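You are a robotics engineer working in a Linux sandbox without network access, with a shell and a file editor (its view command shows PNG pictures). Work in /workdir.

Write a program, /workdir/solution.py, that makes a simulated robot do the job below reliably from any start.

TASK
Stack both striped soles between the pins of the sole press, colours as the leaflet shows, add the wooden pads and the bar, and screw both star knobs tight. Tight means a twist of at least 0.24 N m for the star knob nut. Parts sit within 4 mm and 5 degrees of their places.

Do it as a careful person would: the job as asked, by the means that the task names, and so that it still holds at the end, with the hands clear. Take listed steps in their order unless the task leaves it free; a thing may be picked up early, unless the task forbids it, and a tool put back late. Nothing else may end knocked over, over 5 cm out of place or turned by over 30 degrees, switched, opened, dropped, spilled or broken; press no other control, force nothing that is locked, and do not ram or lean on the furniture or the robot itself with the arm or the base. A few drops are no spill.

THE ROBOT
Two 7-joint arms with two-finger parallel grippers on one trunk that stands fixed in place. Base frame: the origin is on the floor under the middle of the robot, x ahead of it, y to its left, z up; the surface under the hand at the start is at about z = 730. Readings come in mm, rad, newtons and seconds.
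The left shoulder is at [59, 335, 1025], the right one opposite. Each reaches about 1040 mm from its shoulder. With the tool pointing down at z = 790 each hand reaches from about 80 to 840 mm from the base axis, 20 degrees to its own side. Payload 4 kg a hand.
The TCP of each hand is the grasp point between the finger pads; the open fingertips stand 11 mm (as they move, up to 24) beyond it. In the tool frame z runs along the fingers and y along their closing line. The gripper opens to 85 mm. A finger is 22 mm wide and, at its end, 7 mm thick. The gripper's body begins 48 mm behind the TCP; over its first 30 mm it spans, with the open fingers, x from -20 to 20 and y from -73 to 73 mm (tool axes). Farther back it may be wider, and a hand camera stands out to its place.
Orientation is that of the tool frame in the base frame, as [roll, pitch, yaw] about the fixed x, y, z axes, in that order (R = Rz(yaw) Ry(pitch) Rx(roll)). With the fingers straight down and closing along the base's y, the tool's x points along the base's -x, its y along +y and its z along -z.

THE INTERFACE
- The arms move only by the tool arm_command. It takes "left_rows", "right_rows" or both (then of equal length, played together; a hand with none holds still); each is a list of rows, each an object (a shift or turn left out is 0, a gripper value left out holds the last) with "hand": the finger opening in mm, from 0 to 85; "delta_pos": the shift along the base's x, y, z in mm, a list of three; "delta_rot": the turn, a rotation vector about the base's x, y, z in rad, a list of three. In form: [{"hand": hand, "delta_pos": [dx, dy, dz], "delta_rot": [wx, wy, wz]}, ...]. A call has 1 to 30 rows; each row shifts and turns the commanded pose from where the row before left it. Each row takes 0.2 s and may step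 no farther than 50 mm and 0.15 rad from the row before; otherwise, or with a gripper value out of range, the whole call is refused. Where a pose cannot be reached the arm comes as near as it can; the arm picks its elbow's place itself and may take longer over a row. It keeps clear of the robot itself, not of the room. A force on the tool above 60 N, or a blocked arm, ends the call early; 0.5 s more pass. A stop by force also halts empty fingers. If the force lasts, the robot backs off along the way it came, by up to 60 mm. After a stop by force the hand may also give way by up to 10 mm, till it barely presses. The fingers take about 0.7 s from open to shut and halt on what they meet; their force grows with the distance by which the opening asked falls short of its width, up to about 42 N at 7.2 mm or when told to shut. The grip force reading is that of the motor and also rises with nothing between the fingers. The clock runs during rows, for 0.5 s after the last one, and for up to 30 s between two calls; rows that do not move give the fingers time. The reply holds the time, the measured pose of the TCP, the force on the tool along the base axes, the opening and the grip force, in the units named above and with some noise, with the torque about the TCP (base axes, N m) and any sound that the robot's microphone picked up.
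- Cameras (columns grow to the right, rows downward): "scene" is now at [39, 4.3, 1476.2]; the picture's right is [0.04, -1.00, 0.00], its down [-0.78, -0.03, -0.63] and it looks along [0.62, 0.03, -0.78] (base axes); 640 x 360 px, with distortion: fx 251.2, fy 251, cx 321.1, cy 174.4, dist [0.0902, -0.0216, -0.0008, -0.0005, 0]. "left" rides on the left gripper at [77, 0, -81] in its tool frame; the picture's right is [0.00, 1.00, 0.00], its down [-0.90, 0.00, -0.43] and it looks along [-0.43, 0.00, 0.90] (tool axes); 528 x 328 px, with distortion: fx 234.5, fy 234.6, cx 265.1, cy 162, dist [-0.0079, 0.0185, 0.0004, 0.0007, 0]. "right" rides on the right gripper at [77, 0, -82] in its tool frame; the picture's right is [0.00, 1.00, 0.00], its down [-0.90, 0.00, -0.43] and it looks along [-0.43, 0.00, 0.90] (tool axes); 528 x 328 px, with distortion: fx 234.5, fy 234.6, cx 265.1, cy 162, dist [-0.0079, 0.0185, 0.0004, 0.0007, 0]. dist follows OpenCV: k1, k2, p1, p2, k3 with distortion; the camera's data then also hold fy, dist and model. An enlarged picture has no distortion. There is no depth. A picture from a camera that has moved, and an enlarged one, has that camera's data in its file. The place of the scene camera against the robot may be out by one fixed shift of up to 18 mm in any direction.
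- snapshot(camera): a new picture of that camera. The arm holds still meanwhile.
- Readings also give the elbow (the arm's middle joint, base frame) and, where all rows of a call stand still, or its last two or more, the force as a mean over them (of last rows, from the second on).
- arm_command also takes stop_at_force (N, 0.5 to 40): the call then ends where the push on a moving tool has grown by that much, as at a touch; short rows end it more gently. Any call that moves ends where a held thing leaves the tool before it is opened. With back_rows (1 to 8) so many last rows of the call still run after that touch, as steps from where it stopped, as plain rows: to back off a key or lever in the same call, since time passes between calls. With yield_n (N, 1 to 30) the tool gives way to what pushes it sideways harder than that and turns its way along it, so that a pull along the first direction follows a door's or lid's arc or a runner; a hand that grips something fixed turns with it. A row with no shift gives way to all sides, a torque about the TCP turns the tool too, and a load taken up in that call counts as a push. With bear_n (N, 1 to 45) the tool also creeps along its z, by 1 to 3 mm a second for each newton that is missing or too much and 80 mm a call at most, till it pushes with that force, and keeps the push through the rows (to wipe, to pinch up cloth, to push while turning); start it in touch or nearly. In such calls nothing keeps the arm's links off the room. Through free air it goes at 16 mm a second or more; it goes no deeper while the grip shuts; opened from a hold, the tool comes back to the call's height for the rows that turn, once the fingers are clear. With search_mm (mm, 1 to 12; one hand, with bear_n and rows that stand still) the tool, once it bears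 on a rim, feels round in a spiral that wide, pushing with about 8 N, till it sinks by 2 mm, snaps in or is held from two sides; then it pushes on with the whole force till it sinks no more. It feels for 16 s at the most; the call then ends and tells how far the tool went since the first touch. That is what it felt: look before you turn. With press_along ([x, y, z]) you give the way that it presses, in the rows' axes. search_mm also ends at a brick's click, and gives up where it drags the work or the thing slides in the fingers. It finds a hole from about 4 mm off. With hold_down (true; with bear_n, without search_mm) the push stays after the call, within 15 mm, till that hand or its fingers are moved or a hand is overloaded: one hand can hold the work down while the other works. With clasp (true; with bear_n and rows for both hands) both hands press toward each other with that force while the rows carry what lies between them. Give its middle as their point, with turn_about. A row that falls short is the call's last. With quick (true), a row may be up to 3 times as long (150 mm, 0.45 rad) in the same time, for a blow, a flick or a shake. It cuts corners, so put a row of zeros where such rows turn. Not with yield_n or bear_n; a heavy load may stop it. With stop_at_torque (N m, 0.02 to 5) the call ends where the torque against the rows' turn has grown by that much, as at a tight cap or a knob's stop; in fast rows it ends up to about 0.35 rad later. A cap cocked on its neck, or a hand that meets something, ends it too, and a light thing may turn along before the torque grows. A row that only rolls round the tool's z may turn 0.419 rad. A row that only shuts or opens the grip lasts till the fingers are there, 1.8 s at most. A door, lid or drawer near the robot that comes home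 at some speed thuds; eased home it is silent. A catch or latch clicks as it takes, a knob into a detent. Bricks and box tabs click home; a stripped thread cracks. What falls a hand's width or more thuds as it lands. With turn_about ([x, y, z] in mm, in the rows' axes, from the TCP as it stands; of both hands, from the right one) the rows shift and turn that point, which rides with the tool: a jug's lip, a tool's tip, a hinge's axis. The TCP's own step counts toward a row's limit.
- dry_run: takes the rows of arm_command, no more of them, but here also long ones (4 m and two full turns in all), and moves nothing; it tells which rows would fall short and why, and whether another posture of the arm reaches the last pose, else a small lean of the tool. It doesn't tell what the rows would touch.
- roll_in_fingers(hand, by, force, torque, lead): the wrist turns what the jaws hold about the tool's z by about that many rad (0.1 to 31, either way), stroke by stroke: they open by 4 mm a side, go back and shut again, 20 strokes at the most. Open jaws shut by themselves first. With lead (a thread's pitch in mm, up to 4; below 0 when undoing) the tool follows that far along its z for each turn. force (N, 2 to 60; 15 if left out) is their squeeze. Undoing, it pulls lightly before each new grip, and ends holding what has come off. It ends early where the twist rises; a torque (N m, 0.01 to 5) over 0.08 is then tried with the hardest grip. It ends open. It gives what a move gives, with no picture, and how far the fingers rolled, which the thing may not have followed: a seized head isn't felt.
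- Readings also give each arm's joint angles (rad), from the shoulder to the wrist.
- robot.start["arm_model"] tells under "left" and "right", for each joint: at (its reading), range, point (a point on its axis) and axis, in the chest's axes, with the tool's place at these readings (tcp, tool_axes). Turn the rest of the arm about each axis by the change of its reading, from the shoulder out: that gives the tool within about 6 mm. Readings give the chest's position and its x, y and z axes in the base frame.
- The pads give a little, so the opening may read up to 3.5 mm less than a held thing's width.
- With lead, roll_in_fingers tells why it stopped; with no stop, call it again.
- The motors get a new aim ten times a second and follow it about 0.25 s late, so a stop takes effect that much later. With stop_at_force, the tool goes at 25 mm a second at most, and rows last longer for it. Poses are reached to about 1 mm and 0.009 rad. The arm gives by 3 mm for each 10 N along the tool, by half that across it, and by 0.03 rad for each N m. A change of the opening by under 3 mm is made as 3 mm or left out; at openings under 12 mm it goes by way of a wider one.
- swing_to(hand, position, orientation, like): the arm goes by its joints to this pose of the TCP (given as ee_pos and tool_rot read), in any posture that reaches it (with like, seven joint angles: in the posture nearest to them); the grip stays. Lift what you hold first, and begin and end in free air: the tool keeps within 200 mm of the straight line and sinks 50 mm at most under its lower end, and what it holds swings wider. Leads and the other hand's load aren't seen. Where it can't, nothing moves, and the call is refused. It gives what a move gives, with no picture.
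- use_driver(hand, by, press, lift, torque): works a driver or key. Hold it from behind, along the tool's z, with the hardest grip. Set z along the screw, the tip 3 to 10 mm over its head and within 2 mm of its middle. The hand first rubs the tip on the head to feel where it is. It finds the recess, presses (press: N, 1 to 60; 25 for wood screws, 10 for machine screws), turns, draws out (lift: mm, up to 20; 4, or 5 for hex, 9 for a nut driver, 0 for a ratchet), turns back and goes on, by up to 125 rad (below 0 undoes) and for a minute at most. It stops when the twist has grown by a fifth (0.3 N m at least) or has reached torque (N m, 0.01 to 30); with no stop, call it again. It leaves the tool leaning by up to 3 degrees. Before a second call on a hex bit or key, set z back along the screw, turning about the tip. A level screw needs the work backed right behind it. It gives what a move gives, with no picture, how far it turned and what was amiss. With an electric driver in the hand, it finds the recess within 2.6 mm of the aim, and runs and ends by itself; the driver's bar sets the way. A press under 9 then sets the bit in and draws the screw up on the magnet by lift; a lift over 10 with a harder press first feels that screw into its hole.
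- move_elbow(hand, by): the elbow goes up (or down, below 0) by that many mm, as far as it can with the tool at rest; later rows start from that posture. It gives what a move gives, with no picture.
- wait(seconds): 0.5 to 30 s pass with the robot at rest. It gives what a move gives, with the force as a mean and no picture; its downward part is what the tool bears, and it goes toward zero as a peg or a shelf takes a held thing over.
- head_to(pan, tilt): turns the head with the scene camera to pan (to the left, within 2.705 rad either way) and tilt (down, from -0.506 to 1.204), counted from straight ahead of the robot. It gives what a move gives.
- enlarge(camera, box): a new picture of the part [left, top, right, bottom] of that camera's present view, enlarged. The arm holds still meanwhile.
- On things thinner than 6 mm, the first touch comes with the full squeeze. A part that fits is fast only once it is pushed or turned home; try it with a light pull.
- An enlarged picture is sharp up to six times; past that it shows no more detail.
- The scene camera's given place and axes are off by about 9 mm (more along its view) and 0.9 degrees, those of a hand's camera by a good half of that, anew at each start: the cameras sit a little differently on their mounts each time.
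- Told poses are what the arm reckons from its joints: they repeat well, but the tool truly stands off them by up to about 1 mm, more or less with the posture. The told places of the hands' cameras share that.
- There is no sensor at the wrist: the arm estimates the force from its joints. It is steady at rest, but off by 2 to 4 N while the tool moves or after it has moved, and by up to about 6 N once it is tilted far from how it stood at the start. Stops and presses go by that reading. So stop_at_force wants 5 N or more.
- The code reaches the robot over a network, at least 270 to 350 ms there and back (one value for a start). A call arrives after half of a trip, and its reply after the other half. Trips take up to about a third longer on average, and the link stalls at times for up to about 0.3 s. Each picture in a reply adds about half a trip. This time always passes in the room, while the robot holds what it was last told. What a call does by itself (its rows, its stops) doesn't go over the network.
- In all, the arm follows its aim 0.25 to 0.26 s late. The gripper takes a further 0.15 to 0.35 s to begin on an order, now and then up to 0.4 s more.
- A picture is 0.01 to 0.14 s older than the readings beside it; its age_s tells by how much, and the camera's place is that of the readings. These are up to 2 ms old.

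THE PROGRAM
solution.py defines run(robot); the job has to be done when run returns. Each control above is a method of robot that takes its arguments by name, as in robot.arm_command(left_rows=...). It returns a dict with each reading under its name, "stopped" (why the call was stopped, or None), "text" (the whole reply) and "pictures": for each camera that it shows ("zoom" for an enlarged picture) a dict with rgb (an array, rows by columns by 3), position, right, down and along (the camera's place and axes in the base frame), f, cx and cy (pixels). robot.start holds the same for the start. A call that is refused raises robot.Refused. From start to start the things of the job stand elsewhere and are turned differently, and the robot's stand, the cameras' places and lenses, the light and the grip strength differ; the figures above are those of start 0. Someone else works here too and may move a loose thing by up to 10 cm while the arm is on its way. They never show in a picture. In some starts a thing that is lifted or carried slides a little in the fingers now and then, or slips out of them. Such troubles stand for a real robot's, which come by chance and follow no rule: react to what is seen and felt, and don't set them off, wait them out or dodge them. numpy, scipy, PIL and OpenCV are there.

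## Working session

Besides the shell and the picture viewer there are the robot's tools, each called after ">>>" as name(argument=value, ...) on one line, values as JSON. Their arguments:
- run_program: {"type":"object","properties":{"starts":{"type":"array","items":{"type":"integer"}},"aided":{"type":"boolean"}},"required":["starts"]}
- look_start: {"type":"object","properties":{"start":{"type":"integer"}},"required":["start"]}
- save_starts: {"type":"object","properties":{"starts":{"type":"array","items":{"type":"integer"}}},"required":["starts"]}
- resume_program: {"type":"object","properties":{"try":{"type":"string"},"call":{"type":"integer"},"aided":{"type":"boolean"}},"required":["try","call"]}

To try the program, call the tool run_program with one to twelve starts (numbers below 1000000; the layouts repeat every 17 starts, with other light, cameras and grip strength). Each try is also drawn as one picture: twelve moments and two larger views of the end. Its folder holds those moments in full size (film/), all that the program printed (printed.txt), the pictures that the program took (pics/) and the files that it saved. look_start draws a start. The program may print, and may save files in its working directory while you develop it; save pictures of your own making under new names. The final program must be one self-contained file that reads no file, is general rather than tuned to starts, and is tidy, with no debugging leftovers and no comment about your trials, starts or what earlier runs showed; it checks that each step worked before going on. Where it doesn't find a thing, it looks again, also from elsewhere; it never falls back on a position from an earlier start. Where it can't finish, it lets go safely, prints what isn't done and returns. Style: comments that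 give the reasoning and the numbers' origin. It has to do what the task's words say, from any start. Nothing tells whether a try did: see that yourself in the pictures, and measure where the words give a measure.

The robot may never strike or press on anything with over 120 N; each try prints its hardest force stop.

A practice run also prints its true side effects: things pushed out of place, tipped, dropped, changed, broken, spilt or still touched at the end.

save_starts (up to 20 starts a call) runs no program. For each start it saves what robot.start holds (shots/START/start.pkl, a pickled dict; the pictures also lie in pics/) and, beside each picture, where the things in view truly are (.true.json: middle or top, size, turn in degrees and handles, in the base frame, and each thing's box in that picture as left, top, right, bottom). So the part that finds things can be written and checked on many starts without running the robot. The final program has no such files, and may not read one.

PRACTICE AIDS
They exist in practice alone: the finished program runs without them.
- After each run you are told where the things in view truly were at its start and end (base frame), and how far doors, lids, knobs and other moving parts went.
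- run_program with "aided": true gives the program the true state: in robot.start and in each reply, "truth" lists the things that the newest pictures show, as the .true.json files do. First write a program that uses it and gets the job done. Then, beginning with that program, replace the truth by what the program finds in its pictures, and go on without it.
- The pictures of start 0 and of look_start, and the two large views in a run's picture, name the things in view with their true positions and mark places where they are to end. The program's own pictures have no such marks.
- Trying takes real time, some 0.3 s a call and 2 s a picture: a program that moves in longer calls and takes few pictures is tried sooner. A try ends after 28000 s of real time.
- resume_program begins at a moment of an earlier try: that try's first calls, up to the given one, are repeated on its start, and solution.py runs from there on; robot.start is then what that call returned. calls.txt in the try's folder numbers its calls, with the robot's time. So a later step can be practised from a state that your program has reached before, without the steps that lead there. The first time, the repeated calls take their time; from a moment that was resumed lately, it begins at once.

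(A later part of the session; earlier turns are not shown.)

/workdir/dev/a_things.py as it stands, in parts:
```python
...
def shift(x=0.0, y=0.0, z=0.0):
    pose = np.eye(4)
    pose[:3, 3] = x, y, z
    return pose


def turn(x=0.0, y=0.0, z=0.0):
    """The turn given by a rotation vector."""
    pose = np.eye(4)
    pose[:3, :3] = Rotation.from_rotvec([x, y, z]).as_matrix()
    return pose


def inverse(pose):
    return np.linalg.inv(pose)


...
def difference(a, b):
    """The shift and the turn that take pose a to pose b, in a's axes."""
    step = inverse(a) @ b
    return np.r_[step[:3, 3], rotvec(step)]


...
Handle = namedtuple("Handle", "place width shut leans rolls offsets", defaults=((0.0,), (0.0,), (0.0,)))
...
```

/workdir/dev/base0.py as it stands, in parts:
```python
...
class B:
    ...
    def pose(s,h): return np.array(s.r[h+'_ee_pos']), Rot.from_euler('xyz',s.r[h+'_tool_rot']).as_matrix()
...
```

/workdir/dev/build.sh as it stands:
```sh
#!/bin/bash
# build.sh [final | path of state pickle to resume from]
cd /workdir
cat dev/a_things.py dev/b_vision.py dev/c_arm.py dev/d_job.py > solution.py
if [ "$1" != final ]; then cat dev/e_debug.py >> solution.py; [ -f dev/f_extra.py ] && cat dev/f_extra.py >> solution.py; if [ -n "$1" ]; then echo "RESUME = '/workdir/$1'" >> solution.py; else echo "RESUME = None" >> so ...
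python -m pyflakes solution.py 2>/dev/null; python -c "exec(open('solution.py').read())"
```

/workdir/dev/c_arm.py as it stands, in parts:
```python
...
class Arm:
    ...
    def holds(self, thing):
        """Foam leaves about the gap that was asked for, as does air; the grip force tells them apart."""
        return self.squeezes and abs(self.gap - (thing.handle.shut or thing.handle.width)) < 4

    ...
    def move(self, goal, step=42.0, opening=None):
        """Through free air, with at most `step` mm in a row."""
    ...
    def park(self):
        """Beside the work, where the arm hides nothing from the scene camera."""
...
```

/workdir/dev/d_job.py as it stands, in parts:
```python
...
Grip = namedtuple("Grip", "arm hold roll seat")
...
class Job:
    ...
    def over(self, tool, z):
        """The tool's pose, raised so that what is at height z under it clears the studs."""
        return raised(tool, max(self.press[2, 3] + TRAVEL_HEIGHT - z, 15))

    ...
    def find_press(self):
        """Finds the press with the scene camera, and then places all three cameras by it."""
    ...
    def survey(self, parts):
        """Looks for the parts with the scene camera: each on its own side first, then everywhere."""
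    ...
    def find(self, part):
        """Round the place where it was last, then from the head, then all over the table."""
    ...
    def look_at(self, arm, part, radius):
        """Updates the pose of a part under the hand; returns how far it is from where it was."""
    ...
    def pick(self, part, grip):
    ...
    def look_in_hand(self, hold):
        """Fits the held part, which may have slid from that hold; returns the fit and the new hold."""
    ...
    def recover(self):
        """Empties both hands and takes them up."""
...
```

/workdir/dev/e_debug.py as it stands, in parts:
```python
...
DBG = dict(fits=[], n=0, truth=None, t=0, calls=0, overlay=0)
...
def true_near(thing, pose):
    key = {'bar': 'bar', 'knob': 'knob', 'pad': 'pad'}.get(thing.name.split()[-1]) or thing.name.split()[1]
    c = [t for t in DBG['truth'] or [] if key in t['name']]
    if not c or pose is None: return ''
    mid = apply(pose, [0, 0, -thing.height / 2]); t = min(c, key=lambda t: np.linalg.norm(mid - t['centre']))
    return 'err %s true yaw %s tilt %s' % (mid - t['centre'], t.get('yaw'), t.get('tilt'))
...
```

View /workdir/tmp/all.png

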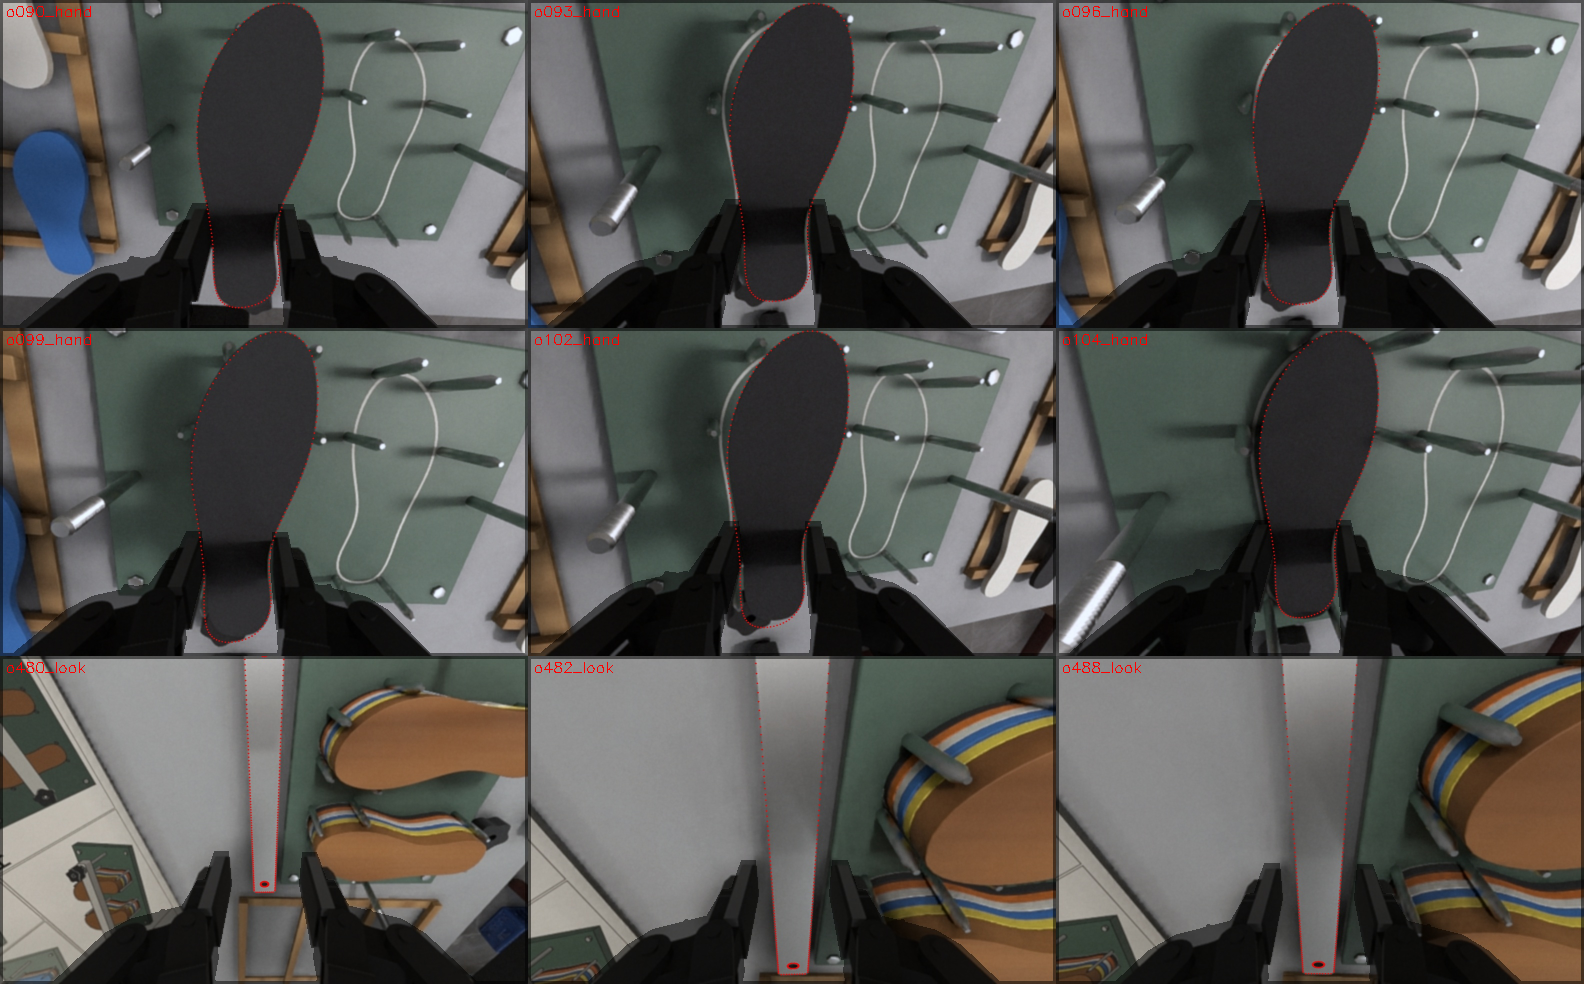

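```bash
cd /workdir
cat > dev/f_extra.py <<'E'

def do(self):
    self.find_press(); self.survey(self.parts)
    V = [(x, d, lean, shut) for shut in (35, 32) for x, d, lean in ((-22.5, 1.5, 0), (-24, 1.5, 0), (-25.5, 1.5, 0), (-27, 1.5, 0), (-25, -1.5, 0), (-25, -3, 0), (-25, 3, 0.2), (-25, 3, -0.2), (-26.5, 4.5, 0.2), (-26.5, 4.5, -0.2))]
    for part in (self.parts[2], self.parts[7]):
        arm = self.arms[part.side < 0]; self.park(but=arm)
        for x, d, lean, shut in V:
            h = Handle(shift(x, part.side * 3.2, -d - 6) @ turn(z=part.side * 0.066), 39.8, shut, (lean,))
            part.thing = part.thing._replace(handle=h)
            _, hold, roll = next(holds(part.thing))
            grip = Grip(arm, hold, roll, arm.press @ part.seat); msg = 'ok'
            try:
                arm.move(self.over(part.pose @ hold, part.pose[2, 3] + 50), opening=52); self.look_at(arm, part, 110); p0 = part.pose
                self.pick(part, grip)
                arm.move(shift(0, -part.side * 60, 0) @ arm.pose, step=25)
                f, h2 = self.look_in_hand(hold); self.load = self.load._replace(hold=h2)
                msg = 'sup %.2f dhold %s gap %.1f f %.1f %s' % (f.support, difference(inverse(hold), inverse(h2)) * [1, 1, 1, 57.3, 57.3, 57.3], arm.gap, arm.reading[arm.name + '_finger_force'], true_near(part.thing, f.pose))
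            except Setback as s: msg = 'FAIL ' + str(s)[:90]
            self.recover()
            print('TRIAL', part.name, x, d, lean, shut, msg, [t['centre'][:2] for t in DBG['truth'] if 'rest' in t['name']])
            if part.lost: self.find(part)
Job.do = do
E
dev/build.sh runs/018_start12/s036.pkl
```

```text
(no output)
```

>>> resume_program(try="018_start12", call=36, aided=true)

```text
start 12: the program ran to its end; ended at 1109 s after 544 calls; force stops 0; side effects: none; picture: runs/019_start12/film.png
truly, at the start (base frame, mm): black sole layer middle [702.0, 180.0, 745.0], turned 88.0 degrees; orange sole layer middle [526.0, 275.0, 745.0], turned 88.0 degrees; white sole layer middle [698.0, 92.0, 745.0], turned 88.0 degrees; blue sole layer middle [518.0, 99.0, 745.0], turned 88.0 degrees; yellow sole layer middle [706.0, 268.0, 745.0], turned 88.0 degrees; pressure pad middle [522.0, 187.0, 749.0], turned 88.0 degrees; black sole layer middle [526.0, -449.0, 745.0], turned -91.0 degrees; orange sole layer middle [705.0, -540.0, 745.0], turned -91.0 degrees; white sole layer middle [527.0, -361.0, 745.0], turned -91.0 degrees; blue sole layer middle [706.0, -452.0, 745.0], turned -91.0 degrees; yellow sole layer middle [525.0, -537.0, 745.0], turned -91.0 degrees; pressure pad middle [707.0, -364.0, 749.0], turned -91.0 degrees; press bar middle [717.0, -106.0, 737.0], turned -89.0 degrees; star knob nut middle [484.0, -67.0, 740.0], turned -47.0 degrees; star knob nut middle [419.0, -82.0, 740.0], turned 177.0 degrees; slatted rest middle [616.0, -451.0, 736.0], turned -91.0 degrees
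truly, at the end (base frame, mm): black sole layer middle [706.0, 181.0, 745.0], turned 88.0 degrees; orange sole layer middle [530.0, 267.0, 745.0], turned 80.0 degrees; white sole layer middle [702.0, 93.0, 745.0], turned 88.0 degrees; blue sole layer middle [522.0, 102.0, 745.0], turned 87.0 degrees; yellow sole layer middle [710.0, 269.0, 745.0], turned 87.0 degrees; pressure pad middle [527.0, 192.0, 749.0], turned 87.0 degrees; black sole layer middle [530.0, -437.0, 745.0], turned -90.0 degrees; orange sole layer middle [710.0, -523.0, 745.0], turned -89.0 degrees; white sole layer middle [529.0, -349.0, 745.0], turned -90.0 degrees; blue sole layer middle [711.0, -449.0, 745.0], turned -95.0 degrees; yellow sole layer middle [530.0, -525.0, 745.0], turned -90.0 degrees; pressure pad middle [709.0, -347.0, 749.0], turned -89.0 degrees; press bar middle [717.0, -106.0, 737.0], turned -89.0 degrees; star knob nut middle [484.0, -67.0, 740.0], turned -47.0 degrees; star knob nut middle [419.0, -82.0, 740.0], turned 177.0 degrees; header card middle [595.0, -708.0, 805.0], turned 0.0 degrees
 181.0, 745.0], 88.0, 180), ('orange', [530.0, 267.0, 745.0], 80.0, 180), ('white', [702.0, 93.0, 745.0], 88.0, 180), ('blue', [522.0, 102.0, 745.0], 87.0, 180), ('yellow', [710.0, 269.0, 745.0], 87.0, 180), ('pressure', [527.0, 192.0, 749.0], 87.0, 180), ('black', [530.0, -437.0, 745.0], -90.0, 0), ('orange', [710.0, -523.0, 745.0], -89.0, 0), ('white', [529.0, -349.0, 745.0], -90.0, 0), ('blue', [711.0, -449.0, 745.0], -95.0, 0), ('yellow', [530.0, -525.0, 745.0], -90.0, 0), ('pressure', [709.0, -347.0, 749.0], -89.0, 0), ('press', [717.0, -106.0, 737.0], -89.0, 0), ('star', [484.0, -67.0, 740.0], -47.0, 0), ('star', [419.0, -82.0, 740.0], 177.0, 0)]
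                                                                                                                                                                                                       
                                                                                                                                                                                                       
                                                                                                                                                                                                       
                                                                                                                                                                                                       
                                                                                                                                                                                                       
                                                                                                                                                                                                       
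                                                                                                                                                                                                       
                                                                                                                                                                                                       
                                                                                                                                                                                                       
END calls 580 t 1108.4 cpu 9.759933411
```

```bash
cd /workdir && grep TRIAL runs/019_start12/printed.txt; cat dev/f_extra.py; wc -l dev/*.py; cat dev/build.sh dev/sum.sh
```

```text
TRIAL left orange layer -22.5 1.5 0 35 FAIL it does not come along [[612.0, 184.0]]
TRIAL left orange layer -24 1.5 0 35 sup 0.99 dhold [ 0.5 -1.4  0.1  2.  -0.4 -0.7] gap 34.4 f 6.0 err [-0.5 -0.9  0.3] true yaw 88.0 tilt 180 [[612.0, 184.0]]
TRIAL left orange layer -25.5 1.5 0 35 sup 0.99 dhold [ 0.6 -0.8 -2.5 -0.6  2.8 -0.1] gap 35.5 f 4.3 err [-1.  -0.3  0.8] true yaw 88.0 tilt 176 [[613.0, 182.0]]
TRIAL left orange layer -27 1.5 0 35 FAIL the fingers do not hold it [[613.0, 182.0]]
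TRIAL left orange layer -25 -1.5 0 35 FAIL it does not come along [[614.0, 182.0]]
TRIAL left orange layer -25 -3 0 35 sup 0.91 dhold [-0.9 -0.4  1.4 -2.6 -2.3 -0.2] gap 35.9 f 2.3 err [-0.9  0.4  4.1] true yaw 87.0 tilt 179 [[614.0, 181.0]]
TRIAL left orange layer -25 3 0.2 35 FAIL it does not come along [[614.0, 181.0]]
TRIAL left orange layer -25 3 -0.2 35 sup 0.99 dhold [ 0.  -0.5  0.2 -1.3  0.1  0.7] gap 36.3 f 3.9 err [-0.6 -1.3  0.5] true yaw 87.0 tilt 180 [[614.0, 181.0]]
TRIAL left orange layer -26.5 4.5 0.2 35 sup 1.00 dhold [-0.2 -0.6 -0.2  0.1 -1.1  0.3] gap 35.9 f 3.7 err [-1.3 -0.3  1.1] true yaw 86.0 tilt 180 [[614.0, 181.0]]
TRIAL left orange layer -26.5 4.5 -0.2 35 sup 0.98 dhold [-0.2 -0.5  1.  -0.9 -0.5  0.3] gap 35.9 f 3.5 err [-0.1 -0.7  1.1] true yaw 85.0 tilt 180 [[614.0, 181.0]]
TRIAL left orange layer -22.5 1.5 0 32 sup 1.00 dhold [ 1.  -0.8  0.1  0.8 -0.5  0.5] gap 33.7 f 7.4 err [-0.7 -1.2  0.7] true yaw 85.0 tilt 180 [[614.0, 181.0]]
TRIAL left orange layer -24 1.5 0 32 sup 1.00 dhold [ 0.9 -0.7 -1.2 -0.7  1.8  0.4] gap 34.0 f 6.7 err [-0.4 -0.7  1. ] true yaw 85.0 tilt 178 [[614.0, 181.0]]
TRIAL left orange layer -25.5 1.5 0 32 FAIL it does not come along [[614.0, 181.0]]
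TRIAL left orange layer -27 1.5 0 32 FAIL it does not come along [[614.0, 181.0]]
TRIAL left orange layer -25 -1.5 0 32 sup 0.98 dhold [-0.  -0.8 -0.2 -0.5 -0.6  0.3] gap 34.0 f 6.7 err [-0.8 -0.7  1.2] true yaw 82.0 tilt 180 [[614.0, 181.0]]
TRIAL left orange layer -25 -3 0 32 FAIL the fingers do not hold it [[614.0, 181.0]]
TRIAL left orange layer -25 3 0.2 32 FAIL it does not come along [[615.0, 180.0]]
TRIAL left orange layer -25 3 -0.2 32 FAIL it does not come along [[615.0, 180.0]]
TRIAL left orange layer -26.5 4.5 0.2 32 sup 0.98 dhold [ 0.5 -0.5 -3.9  1.1 -0.5  0.6] gap 33.7 f 7.8 err [-1.5 -0.3 -0.1] true yaw 80.0 tilt 180 [[616.0, 186.0]]
TRIAL left orange layer -26.5 4.5 -0.2 32 sup 0.99 dhold [ 0.2 -1.3 -2.2  0.5  2.6 -0.7] gap 33.3 f 8.2 err [-0.  -0.8  1.1] true yaw 79.0 tilt 177 [[616.0, 186.0]]
TRIAL right blue layer -22.5 1.5 0 35 FAIL it does not come along [[616.0, -451.0]]
TRIAL right blue layer -24 1.5 0 35 sup 0.98 dhold [ 0.1 -0.2 -0.9  0.3 -0.7 -0.5] gap 35.9 f 3.7 err [ 0.7 -0.5  1.5] true yaw -93.0 tilt 0 [[616.0, -451.0]]
TRIAL right blue layer -25.5 1.5 0 35 sup 0.96 dhold [-0.1 -0.3 -0.1  0.7 -0.7 -0.2] gap 35.9 f 3.5 err [ 0.5 -0.6  1.4] true yaw -92.0 tilt 0 [[616.0, -450.0]]
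TRIAL right blue layer -27 1.5 0 35 sup 0.96 dhold [-0.2 -0.5 -0.5  1.6 -0.3 -0.2] gap 35.9 f 3.4 err [-0.1 -1.   0.5] true yaw -91.0 tilt 0 [[616.0, -450.0]]
TRIAL right blue layer -25 -1.5 0 35 sup 0.98 dhold [ 0.8  0.  -0.4  0.3  2.2  0.2] gap 35.1 f 4.4 err [ 0.3 -0.8  1.8] true yaw -90.0 tilt 3 [[616.0, -450.0]]
TRIAL right blue layer -25 -3 0 35 FAIL the fingers do not hold it [[616.0, -450.0]]
TRIAL right blue layer -25 3 0.2 35 sup 0.99 dhold [-1.  -0.1  0.1  0.4 -1.3 -0.2] gap 35.9 f 3.4 err [-0.1 -0.8  0.8] true yaw -91.0 tilt 0 [[617.0, -450.0]]
TRIAL right blue layer -25 3 -0.2 35 sup 0.98 dhold [ 0.5 -0.3  0.3  0.   0.1 -0.4] gap 35.1 f 4.6 err [ 0.8 -1.1  1.5] true yaw -92.0 tilt 0 [[617.0, -450.0]]
TRIAL right blue layer -26.5 4.5 0.2 35 sup 0.98 dhold [ 0.7  1.7 -3.6  0.  -0.6  2.9] gap 36.3 f 3.0 err [-0.3 -0.8  1.1] true yaw -88.0 tilt 0 [[617.0, -443.0]]
TRIAL right blue layer -26.5 4.5 -0.2 35 sup 1.00 dhold [-0.3 -0.4 -0.5  0.9 -0.2 -0.4] gap 35.9 f 3.5 err [ 0.8 -0.9  1.2] true yaw -91.0 tilt 0 [[617.0, -443.0]]
TRIAL right blue layer -22.5 1.5 0 32 sup 0.99 dhold [ 0.4  0.3 -1.6 -2.6  0.3  0.6] gap 33.7 f 9.3 err [0.7 0.2 0.1] true yaw -92.0 tilt 0 [[617.0, -443.0]]
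TRIAL right blue layer -24 1.5 0 32 FAIL the right arm did not arrive (stopped in row 1 (right hand): the held thing left the tool; [[617.0, -443.0]]
TRIAL right blue layer -25.5 1.5 0 32 FAIL it has moved [[618.0, -443.0]]
TRIAL right blue layer -27 1.5 0 32 FAIL it does not come along [[618.0, -443.0]]
TRIAL right blue layer -25 -1.5 0 32 sup 0.98 dhold [ 0.4  0.3 -0.3 -0.4 -0.3  0.8] gap 33.7 f 7.9 err [ 0.1 -0.6  0.9] true yaw -94.0 tilt 0 [[617.0, -445.0]]
TRIAL right blue layer -25 -3 0 32 FAIL the fingers do not hold it [[617.0, -445.0]]
TRIAL right blue layer -25 3 0.2 32 sup 0.98 dhold [-0.2 -0.3 -0.1  0.9 -1.2 -0.5] gap 33.3 f 8.0 err [-0.8 -0.6  1.5] true yaw -95.0 tilt 0 [[617.0, -445.0]]
TRIAL right blue layer -25 3 -0.2 32 sup 0.98 dhold [ 0.4 -0.4 -1.2  1.5  0.2 -0.4] gap 34.0 f 6.6 err [ 0.7 -0.7  0.4] true yaw -95.0 tilt 0 [[617.0, -445.0]]
TRIAL right blue layer -26.5 4.5 0.2 32 sup 0.98 dhold [ 1.3  1.7 -3.7  0.8 -0.4  2.8] gap 34.0 f 6.1 err [-0.2 -0.3  0.9] true yaw -92.0 tilt 0 [[620.0, -437.0]]
TRIAL right blue layer -26.5 4.5 -0.2 32 FAIL it does not come along [[620.0, -437.0]]

def do(self):
    self.find_press(); self.survey(self.parts)
    V = [(x, d, lean, shut) for shut in (35, 32) for x, d, lean in ((-22.5, 1.5, 0), (-24, 1.5, 0), (-25.5, 1.5, 0), (-27, 1.5, 0), (-25, -1.5, 0), (-25, -3, 0), (-25, 3, 0.2), (-25, 3, -0.2), (-26.5, 4.5, 0.2), (-26.5, 4.5, -0.2))]
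    for part in (self.parts[2], self.parts[7]):
        arm = self.arms[part.side < 0]; self.park(but=arm)
        for x, d, lean, shut in V:
            h = Handle(shift(x, part.side * 3.2, -d - 6) @ turn(z=part.side * 0.066), 39.8, shut, (lean,))
            part.thing = part.thing._replace(handle=h)
            _, hold, roll = next(holds(part.thing))
            grip = Grip(arm, hold, roll, arm.press @ part.seat); msg = 'ok'
            try:
                arm.move(self.over(part.pose @ hold, part.pose[2, 3] + 50), opening=52); self.look_at(arm, part, 110); p0 = part.pose
                self.pick(part, grip)
                arm.move(shift(0, -part.side * 60, 0) @ arm.pose, step=25)
                f, h2 = self.look_in_hand(hold); self.load = self.load._replace(hold=h2)
                msg = 'sup %.2f dhold %s gap %.1f f %.1f %s' % (f.support, difference(inverse(hold), inverse(h2)) * [1, 1, 1, 57.3, 57.3, 57.3], arm.gap, arm.reading[arm.name + '_finger_force'], true_near(part.thing, f.pose))
            except Setback as s: msg = 'FAIL ' + str(s)[:90]
            self.recover()
            print('TRIAL', part.name, x, d, lean, shut, msg, [t['centre'][:2] for t in DBG['truth'] if 'rest' in t['name']])
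            if part.lost: self.find(part)
Job.do = do
  217 dev/a_things.py
  261 dev/b_vision.py
   36 dev/base0.py
  263 dev/c_arm.py
  491 dev/d_job.py
  119 dev/e_debug.py
   22 dev/f_extra.py
   51 dev/fit0.py
   48 dev/fit1.py
   15 dev/fk.py
   10 dev/mont.py
   23 dev/mv.py
   19 dev/off.py
   24 dev/t_fingers.py
   19 dev/t_gap.py
   18 dev/t_scene.py
 1636 total
#!/bin/bash
# build.sh [final | path of state pickle to resume from]
cd /workdir
cat dev/a_things.py dev/b_vision.py dev/c_arm.py dev/d_job.py > solution.py
if [ "$1" != final ]; then cat dev/e_debug.py >> solution.py; [ -f dev/f_extra.py ] && cat dev/f_extra.py >> solution.py; if [ -n "$1" ]; then echo "RESUME = '/workdir/$1'" >> solution.py; else echo "RESUME = None" >> solution.py; fi; fi
python -m pyflakes solution.py 2>/dev/null; python -c "exec(open('solution.py').read())"
#!/bin/bash
# short summary of runs given by number
cd /workdir
for n in "$@"; do for d in runs/${n}_*; do echo "##### $d"; grep -E "^The |^Stopped|^Not done|^END|^FINAL|TWIST|Traceback|Error|STOP|OVERLOOK|FAILED|EXTRA|^CAL" $d/printed.txt | grep -v "twist at the wrist" | cut -c1-700; done; done
```

```bash
cd /workdir && cat dev/a_things.py
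```

```text
"""Stacks two striped soles in the sole press, adds the pads and the bar, and tightens both knobs.

Every thing is found by its outline: a coarse search in a picture redrawn as seen from above, then
a fit of the thing's edges to the picture. The clearances (0.8 mm at the pins and the studs) are
smaller than the errors of the told poses, so each part is lined up from a picture that shows both
the part in the fingers and the press: what is wrong with that camera's place then cancels.

Units are mm, rad and N. Poses are 4 x 4 matrices in the base frame.
"""
from collections import namedtuple
from dataclasses import dataclass
from itertools import combinations, product

import cv2
import numpy as np
from scipy.interpolate import CubicSpline
from scipy.optimize import least_squares
from scipy.spatial.distance import cdist
from scipy.spatial.transform import Rotation


# ------------------------------------------------------------------------------------ poses

def shift(x=0.0, y=0.0, z=0.0):
    pose = np.eye(4)
    pose[:3, 3] = x, y, z
    return pose


def turn(x=0.0, y=0.0, z=0.0):
    """The turn given by a rotation vector."""
    pose = np.eye(4)
    pose[:3, :3] = Rotation.from_rotvec([x, y, z]).as_matrix()
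    return pose


def inverse(pose):
    return np.linalg.inv(pose)


def apply(pose, points):
    return np.asarray(points, float) @ pose[:3, :3].T + pose[:3, 3]


def rotvec(pose):
    return Rotation.from_matrix(pose[:3, :3]).as_rotvec()


def difference(a, b):
    """The shift and the turn that take pose a to pose b, in a's axes."""
    step = inverse(a) @ b
    return np.r_[step[:3, 3], rotvec(step)]


def stepped(pose, step):
    """The counterpart of difference."""
    return pose @ shift(*step[:3]) @ turn(*step[3:])


def yaw_of(pose):
    return np.arctan2(pose[1, 0], pose[0, 0])


def tilt_of(pose):
    return np.arccos(np.clip(pose[2, 2], -1, 1))


def distance(a, b):
    return np.linalg.norm(a[:3, 3] - b[:3, 3])


def levelled(pose):
    return shift(*pose[:3, 3]) @ turn(z=yaw_of(pose))


def raised(pose, by):
    return shift(z=by) @ pose


def wrapped(angle, period=2 * np.pi):
    return (angle + period / 2) % period - period / 2


# ----------------------------------------------------------------------------------- things
# All sizes are measured from enlarged hand camera pictures taken from several sides. A thing's
# origin is the middle of its top face. The press has x toward the toes and y to the left.

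TABLE_Z = 730.0
COLOURS = ("black", "orange", "white", "blue", "yellow")  # the leaflet's steps 2 to 6, bottom first
PLATE_SIZE, PLATE_HEIGHT, SLAT_HEIGHT = (188.0, 268.0), 12.0, 12.0
LAYER_HEIGHT, PAD_HEIGHT = 6.0, 14.0
SOLE_Y = 47.6  # each sole's middle lies this far to its side of the plate's middle
PIN_HEIGHT, PIN_RADIUS = 42.0, 3.0
RIGHT_PINS = ((-70.5, -67.1), (-70.0, -29.4), (32.9, -80.3), (36.7, -14.5), (69.1, -60.8), (72.5, -23.6))
STUD_Y, STUD_HEIGHT, STUD_RADIUS, STUD_PITCH = 116.0, 76.0, 4.0, 1.25  # M8
BAR_SIZE, BAR_HEIGHT, BAR_HOLE_RADIUS = (26.0, 262.0), 14.0, 4.75
KNOB_HEIGHT, STAR_HEIGHT, KNOB_HOLE_RADIUS = 21.0, 13.5, 4.25
THREAD_LENGTH = 7.7  # a knob slides onto its stud up to this far from the bar
TIGHT = 0.24  # N m, from the task

# The right sole's outline, anticlockwise, x toward the toe; the left one is its mirror image.
SOLE_OUTLINE = np.array([
    (73.1, 16.6), (67.3, 23.2), (59.0, 27.0), (50.0, 28.9), (41.0, 29.4), (31.9, 28.5),
    (23.1, 26.5), (14.5, 23.8), (6.1, 20.7), (-2.3, 17.7), (-10.8, 15.3), (-19.5, 14.5),
    (-28.3, 15.3), (-37.0, 17.0), (-45.8, 18.9), (-55.0, 19.6), (-64.2, 17.3), (-71.3, 11.5),
    (-74.4, 3.2), (-74.3, -5.8), (-71.0, -13.7), (-64.6, -18.7), (-56.5, -21.0), (-47.8, -21.9),
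    (-38.7, -22.2), (-29.7, -22.4), (-20.8, -23.2), (-12.0, -24.4), (-3.1, -25.8), (5.7, -27.4),
    (14.6, -28.8), (23.5, -29.4), (32.2, -28.9), (40.8, -27.2), (49.0, -24.1), (56.6, -19.8),
    (63.1, -14.4), (68.7, -8.1), (73.0, -0.4), (74.7, 8.1)])

# The columns of an outline, which has one row for each of its points.
POINT, OUTWARD, WALL, PAINTED = slice(0, 3), slice(3, 6), 6, 7


def outline(xy, wall, painted=False):
    """A closed edge with the material on its left, over a side wall that goes `wall` mm down."""
    along = np.roll(xy, -1, 0) - np.roll(xy, 1, 0)
    along /= np.linalg.norm(along, axis=1, keepdims=True)
    one = np.ones(len(xy))
    return np.c_[xy, 0 * one, along[:, 1], -along[:, 0], 0 * one, wall * one, painted * one]


def sole_outline(side, wall, painted=False):
    corners = SOLE_OUTLINE if side < 0 else SOLE_OUTLINE[::-1] * [1, -1]
    curve = CubicSpline(np.arange(len(corners) + 1), np.r_[corners, corners[:1]], bc_type="periodic")
    return outline(curve(np.arange(0, len(corners), 0.25)), wall, painted)


def box_outline(size, wall, spacing):
    corners = np.array([(1, -1), (1, 1), (-1, 1), (-1, -1)]) * np.array(size) / 2
    sides = []
    for a, b in zip(corners, np.roll(corners, -1, 0)):
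        length = np.linalg.norm(b - a)
        xy = np.linspace(a, b, max(int(length / spacing), 12))
        sides.append(outline(xy, wall)[1:-1])  # the corners are rounded
    return np.vstack(sides)


def hole_outline(y, radius):
    angle = np.linspace(2 * np.pi, 0, 24, endpoint=False)
    return outline(np.c_[radius * np.cos(angle), y + radius * np.sin(angle)], 0.0)


def knob_outline():
    angle = np.linspace(0, 2 * np.pi, 80, endpoint=False)
    radius = 16.7 + 1.75 * np.cos(5 * angle)  # five lobes, one of them on the x axis
    star = outline(np.c_[radius * np.cos(angle), radius * np.sin(angle)], STAR_HEIGHT)
    return np.r_[star, hole_outline(0.0, KNOB_HOLE_RADIUS)]


def painted_sole(side):
    """The white line on the plate: 1.5 mm wide, just inside the sole's edge."""
    line = sole_outline(side, 0.0, painted=True)[::2]
    line[:, POINT] += [0, side * SOLE_Y, 0] - 0.75 * line[:, OUTWARD]
    return line


# place: the pose of the fingertips' middle, x along the pads; width: the thing's, between them;
# shut: the opening to ask for; leans, rolls: the turns of the hand that it allows, about the
# closing line and across it; offsets: the shifts along x that it allows.
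Handle = namedtuple("Handle", "place width shut leans rolls offsets", defaults=((0.0,), (0.0,), (0.0,)))
# edges: its outline; spots: (x, y, colour) on its top; period: the turn after which it looks alike.
Thing = namedtuple("Thing", "name edges spots height period handle", defaults=(None,))


def sole_part(side, colour):
    """A pad or a layer. Both are taken at the waist, where there are no pins."""
    leans = np.linspace(-0.42, 0.42, 13)
    if colour == "wood":
        name, height = "pad", PAD_HEIGHT
        # Here the edges are parallel over the 22 mm of a finger, so that the grip cannot twist it.
        handle = Handle(shift(-25.2, side * 3.2, 3.5 - height) @ turn(z=side * 0.066), 39.8, 0.0, leans)
    else:
        name, height = colour + " layer", LAYER_HEIGHT
        # Foam squeezes out of a shallow grip, so the tips go below its bottom, 6 mm clear of the
        # slat under its heel. An opening of 33 mm presses it with 6 N.
        handle = Handle(shift(-20.0, side * 3.9, -1.5 - height) @ turn(z=side * 0.057), 39.3, 33.0, leans,
                        offsets=(-8.0, -4.0, 0.0, 4.0))
    spots = [(x, 0, colour) for x in (-55, -30, 0, 25, 50)]
    return Thing(("left " if side > 0 else "right ") + name, sole_outline(side, height), spots, height,
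                 2 * np.pi, handle)


def squeezed(thing, gap):
    """The thing as it looks between fingers with that gap: foam gets narrower all along."""
    if not thing.handle.shut:
        return thing
    place, edges = thing.handle.place, thing.edges.copy()
    narrower = np.diag([1, min((gap - 0.5) / thing.handle.width, 1), 1, 1])
    edges[:, POINT] = apply(place @ narrower @ inverse(place), edges[:, POINT])
    return thing._replace(edges=edges)


PLATE_EDGES = box_outline(PLATE_SIZE, PLATE_HEIGHT, 5.0)
PRESS = Thing("press", np.r_[PLATE_EDGES, painted_sole(1), painted_sole(-1)],
              [(x, y, "green") for x in (-50, 50) for y in (-105, 0, 105)], PLATE_HEIGHT, 2 * np.pi)
# The bar lies behind the press, often beyond the reach of an upright hand.
BAR = Thing("bar", np.r_[box_outline(BAR_SIZE, BAR_HEIGHT, 3.0), hole_outline(STUD_Y, BAR_HOLE_RADIUS),
                         hole_outline(-STUD_Y, BAR_HOLE_RADIUS)],
            [(0, STUD_Y, "hole"), (0, -STUD_Y, "hole"), (0, 0, "grey")], BAR_HEIGHT, np.pi,
            Handle(shift(z=1.5 - BAR_HEIGHT) @ turn(z=np.pi / 2), BAR_SIZE[0], 0.0,
                   np.linspace(-0.64, 0.64, 9), np.linspace(-0.21, 0.21, 7), np.linspace(-36, 36, 7)))
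# The pads close on the star's lobes, alike from all sides. The hand has to be upright, since it
# turns the knob about its own axis.
KNOB = Thing("knob", knob_outline(), [(x, y, "black") for x in (-7, 7) for y in (-7, 7)], KNOB_HEIGHT,
             2 * np.pi / 5, Handle(shift(z=1.5 - STAR_HEIGHT), 34.3, 0.0))


def press_tops():
    """Points on the upper edges of the press itself: what a hand from above may hit."""
    posts = [(x, side * y, PIN_HEIGHT, PIN_RADIUS) for x, y in RIGHT_PINS for side in (1, -1)]
    posts += [(0, side * STUD_Y, STUD_HEIGHT, STUD_RADIUS) for side in (1, -1)]
    rims = [(x + radius * np.cos(angle), y + radius * np.sin(angle), z)
            for x, y, z, radius in posts for angle in np.arange(8) * np.pi / 4]
    return np.r_[PLATE_EDGES[:, POINT], rims]
```

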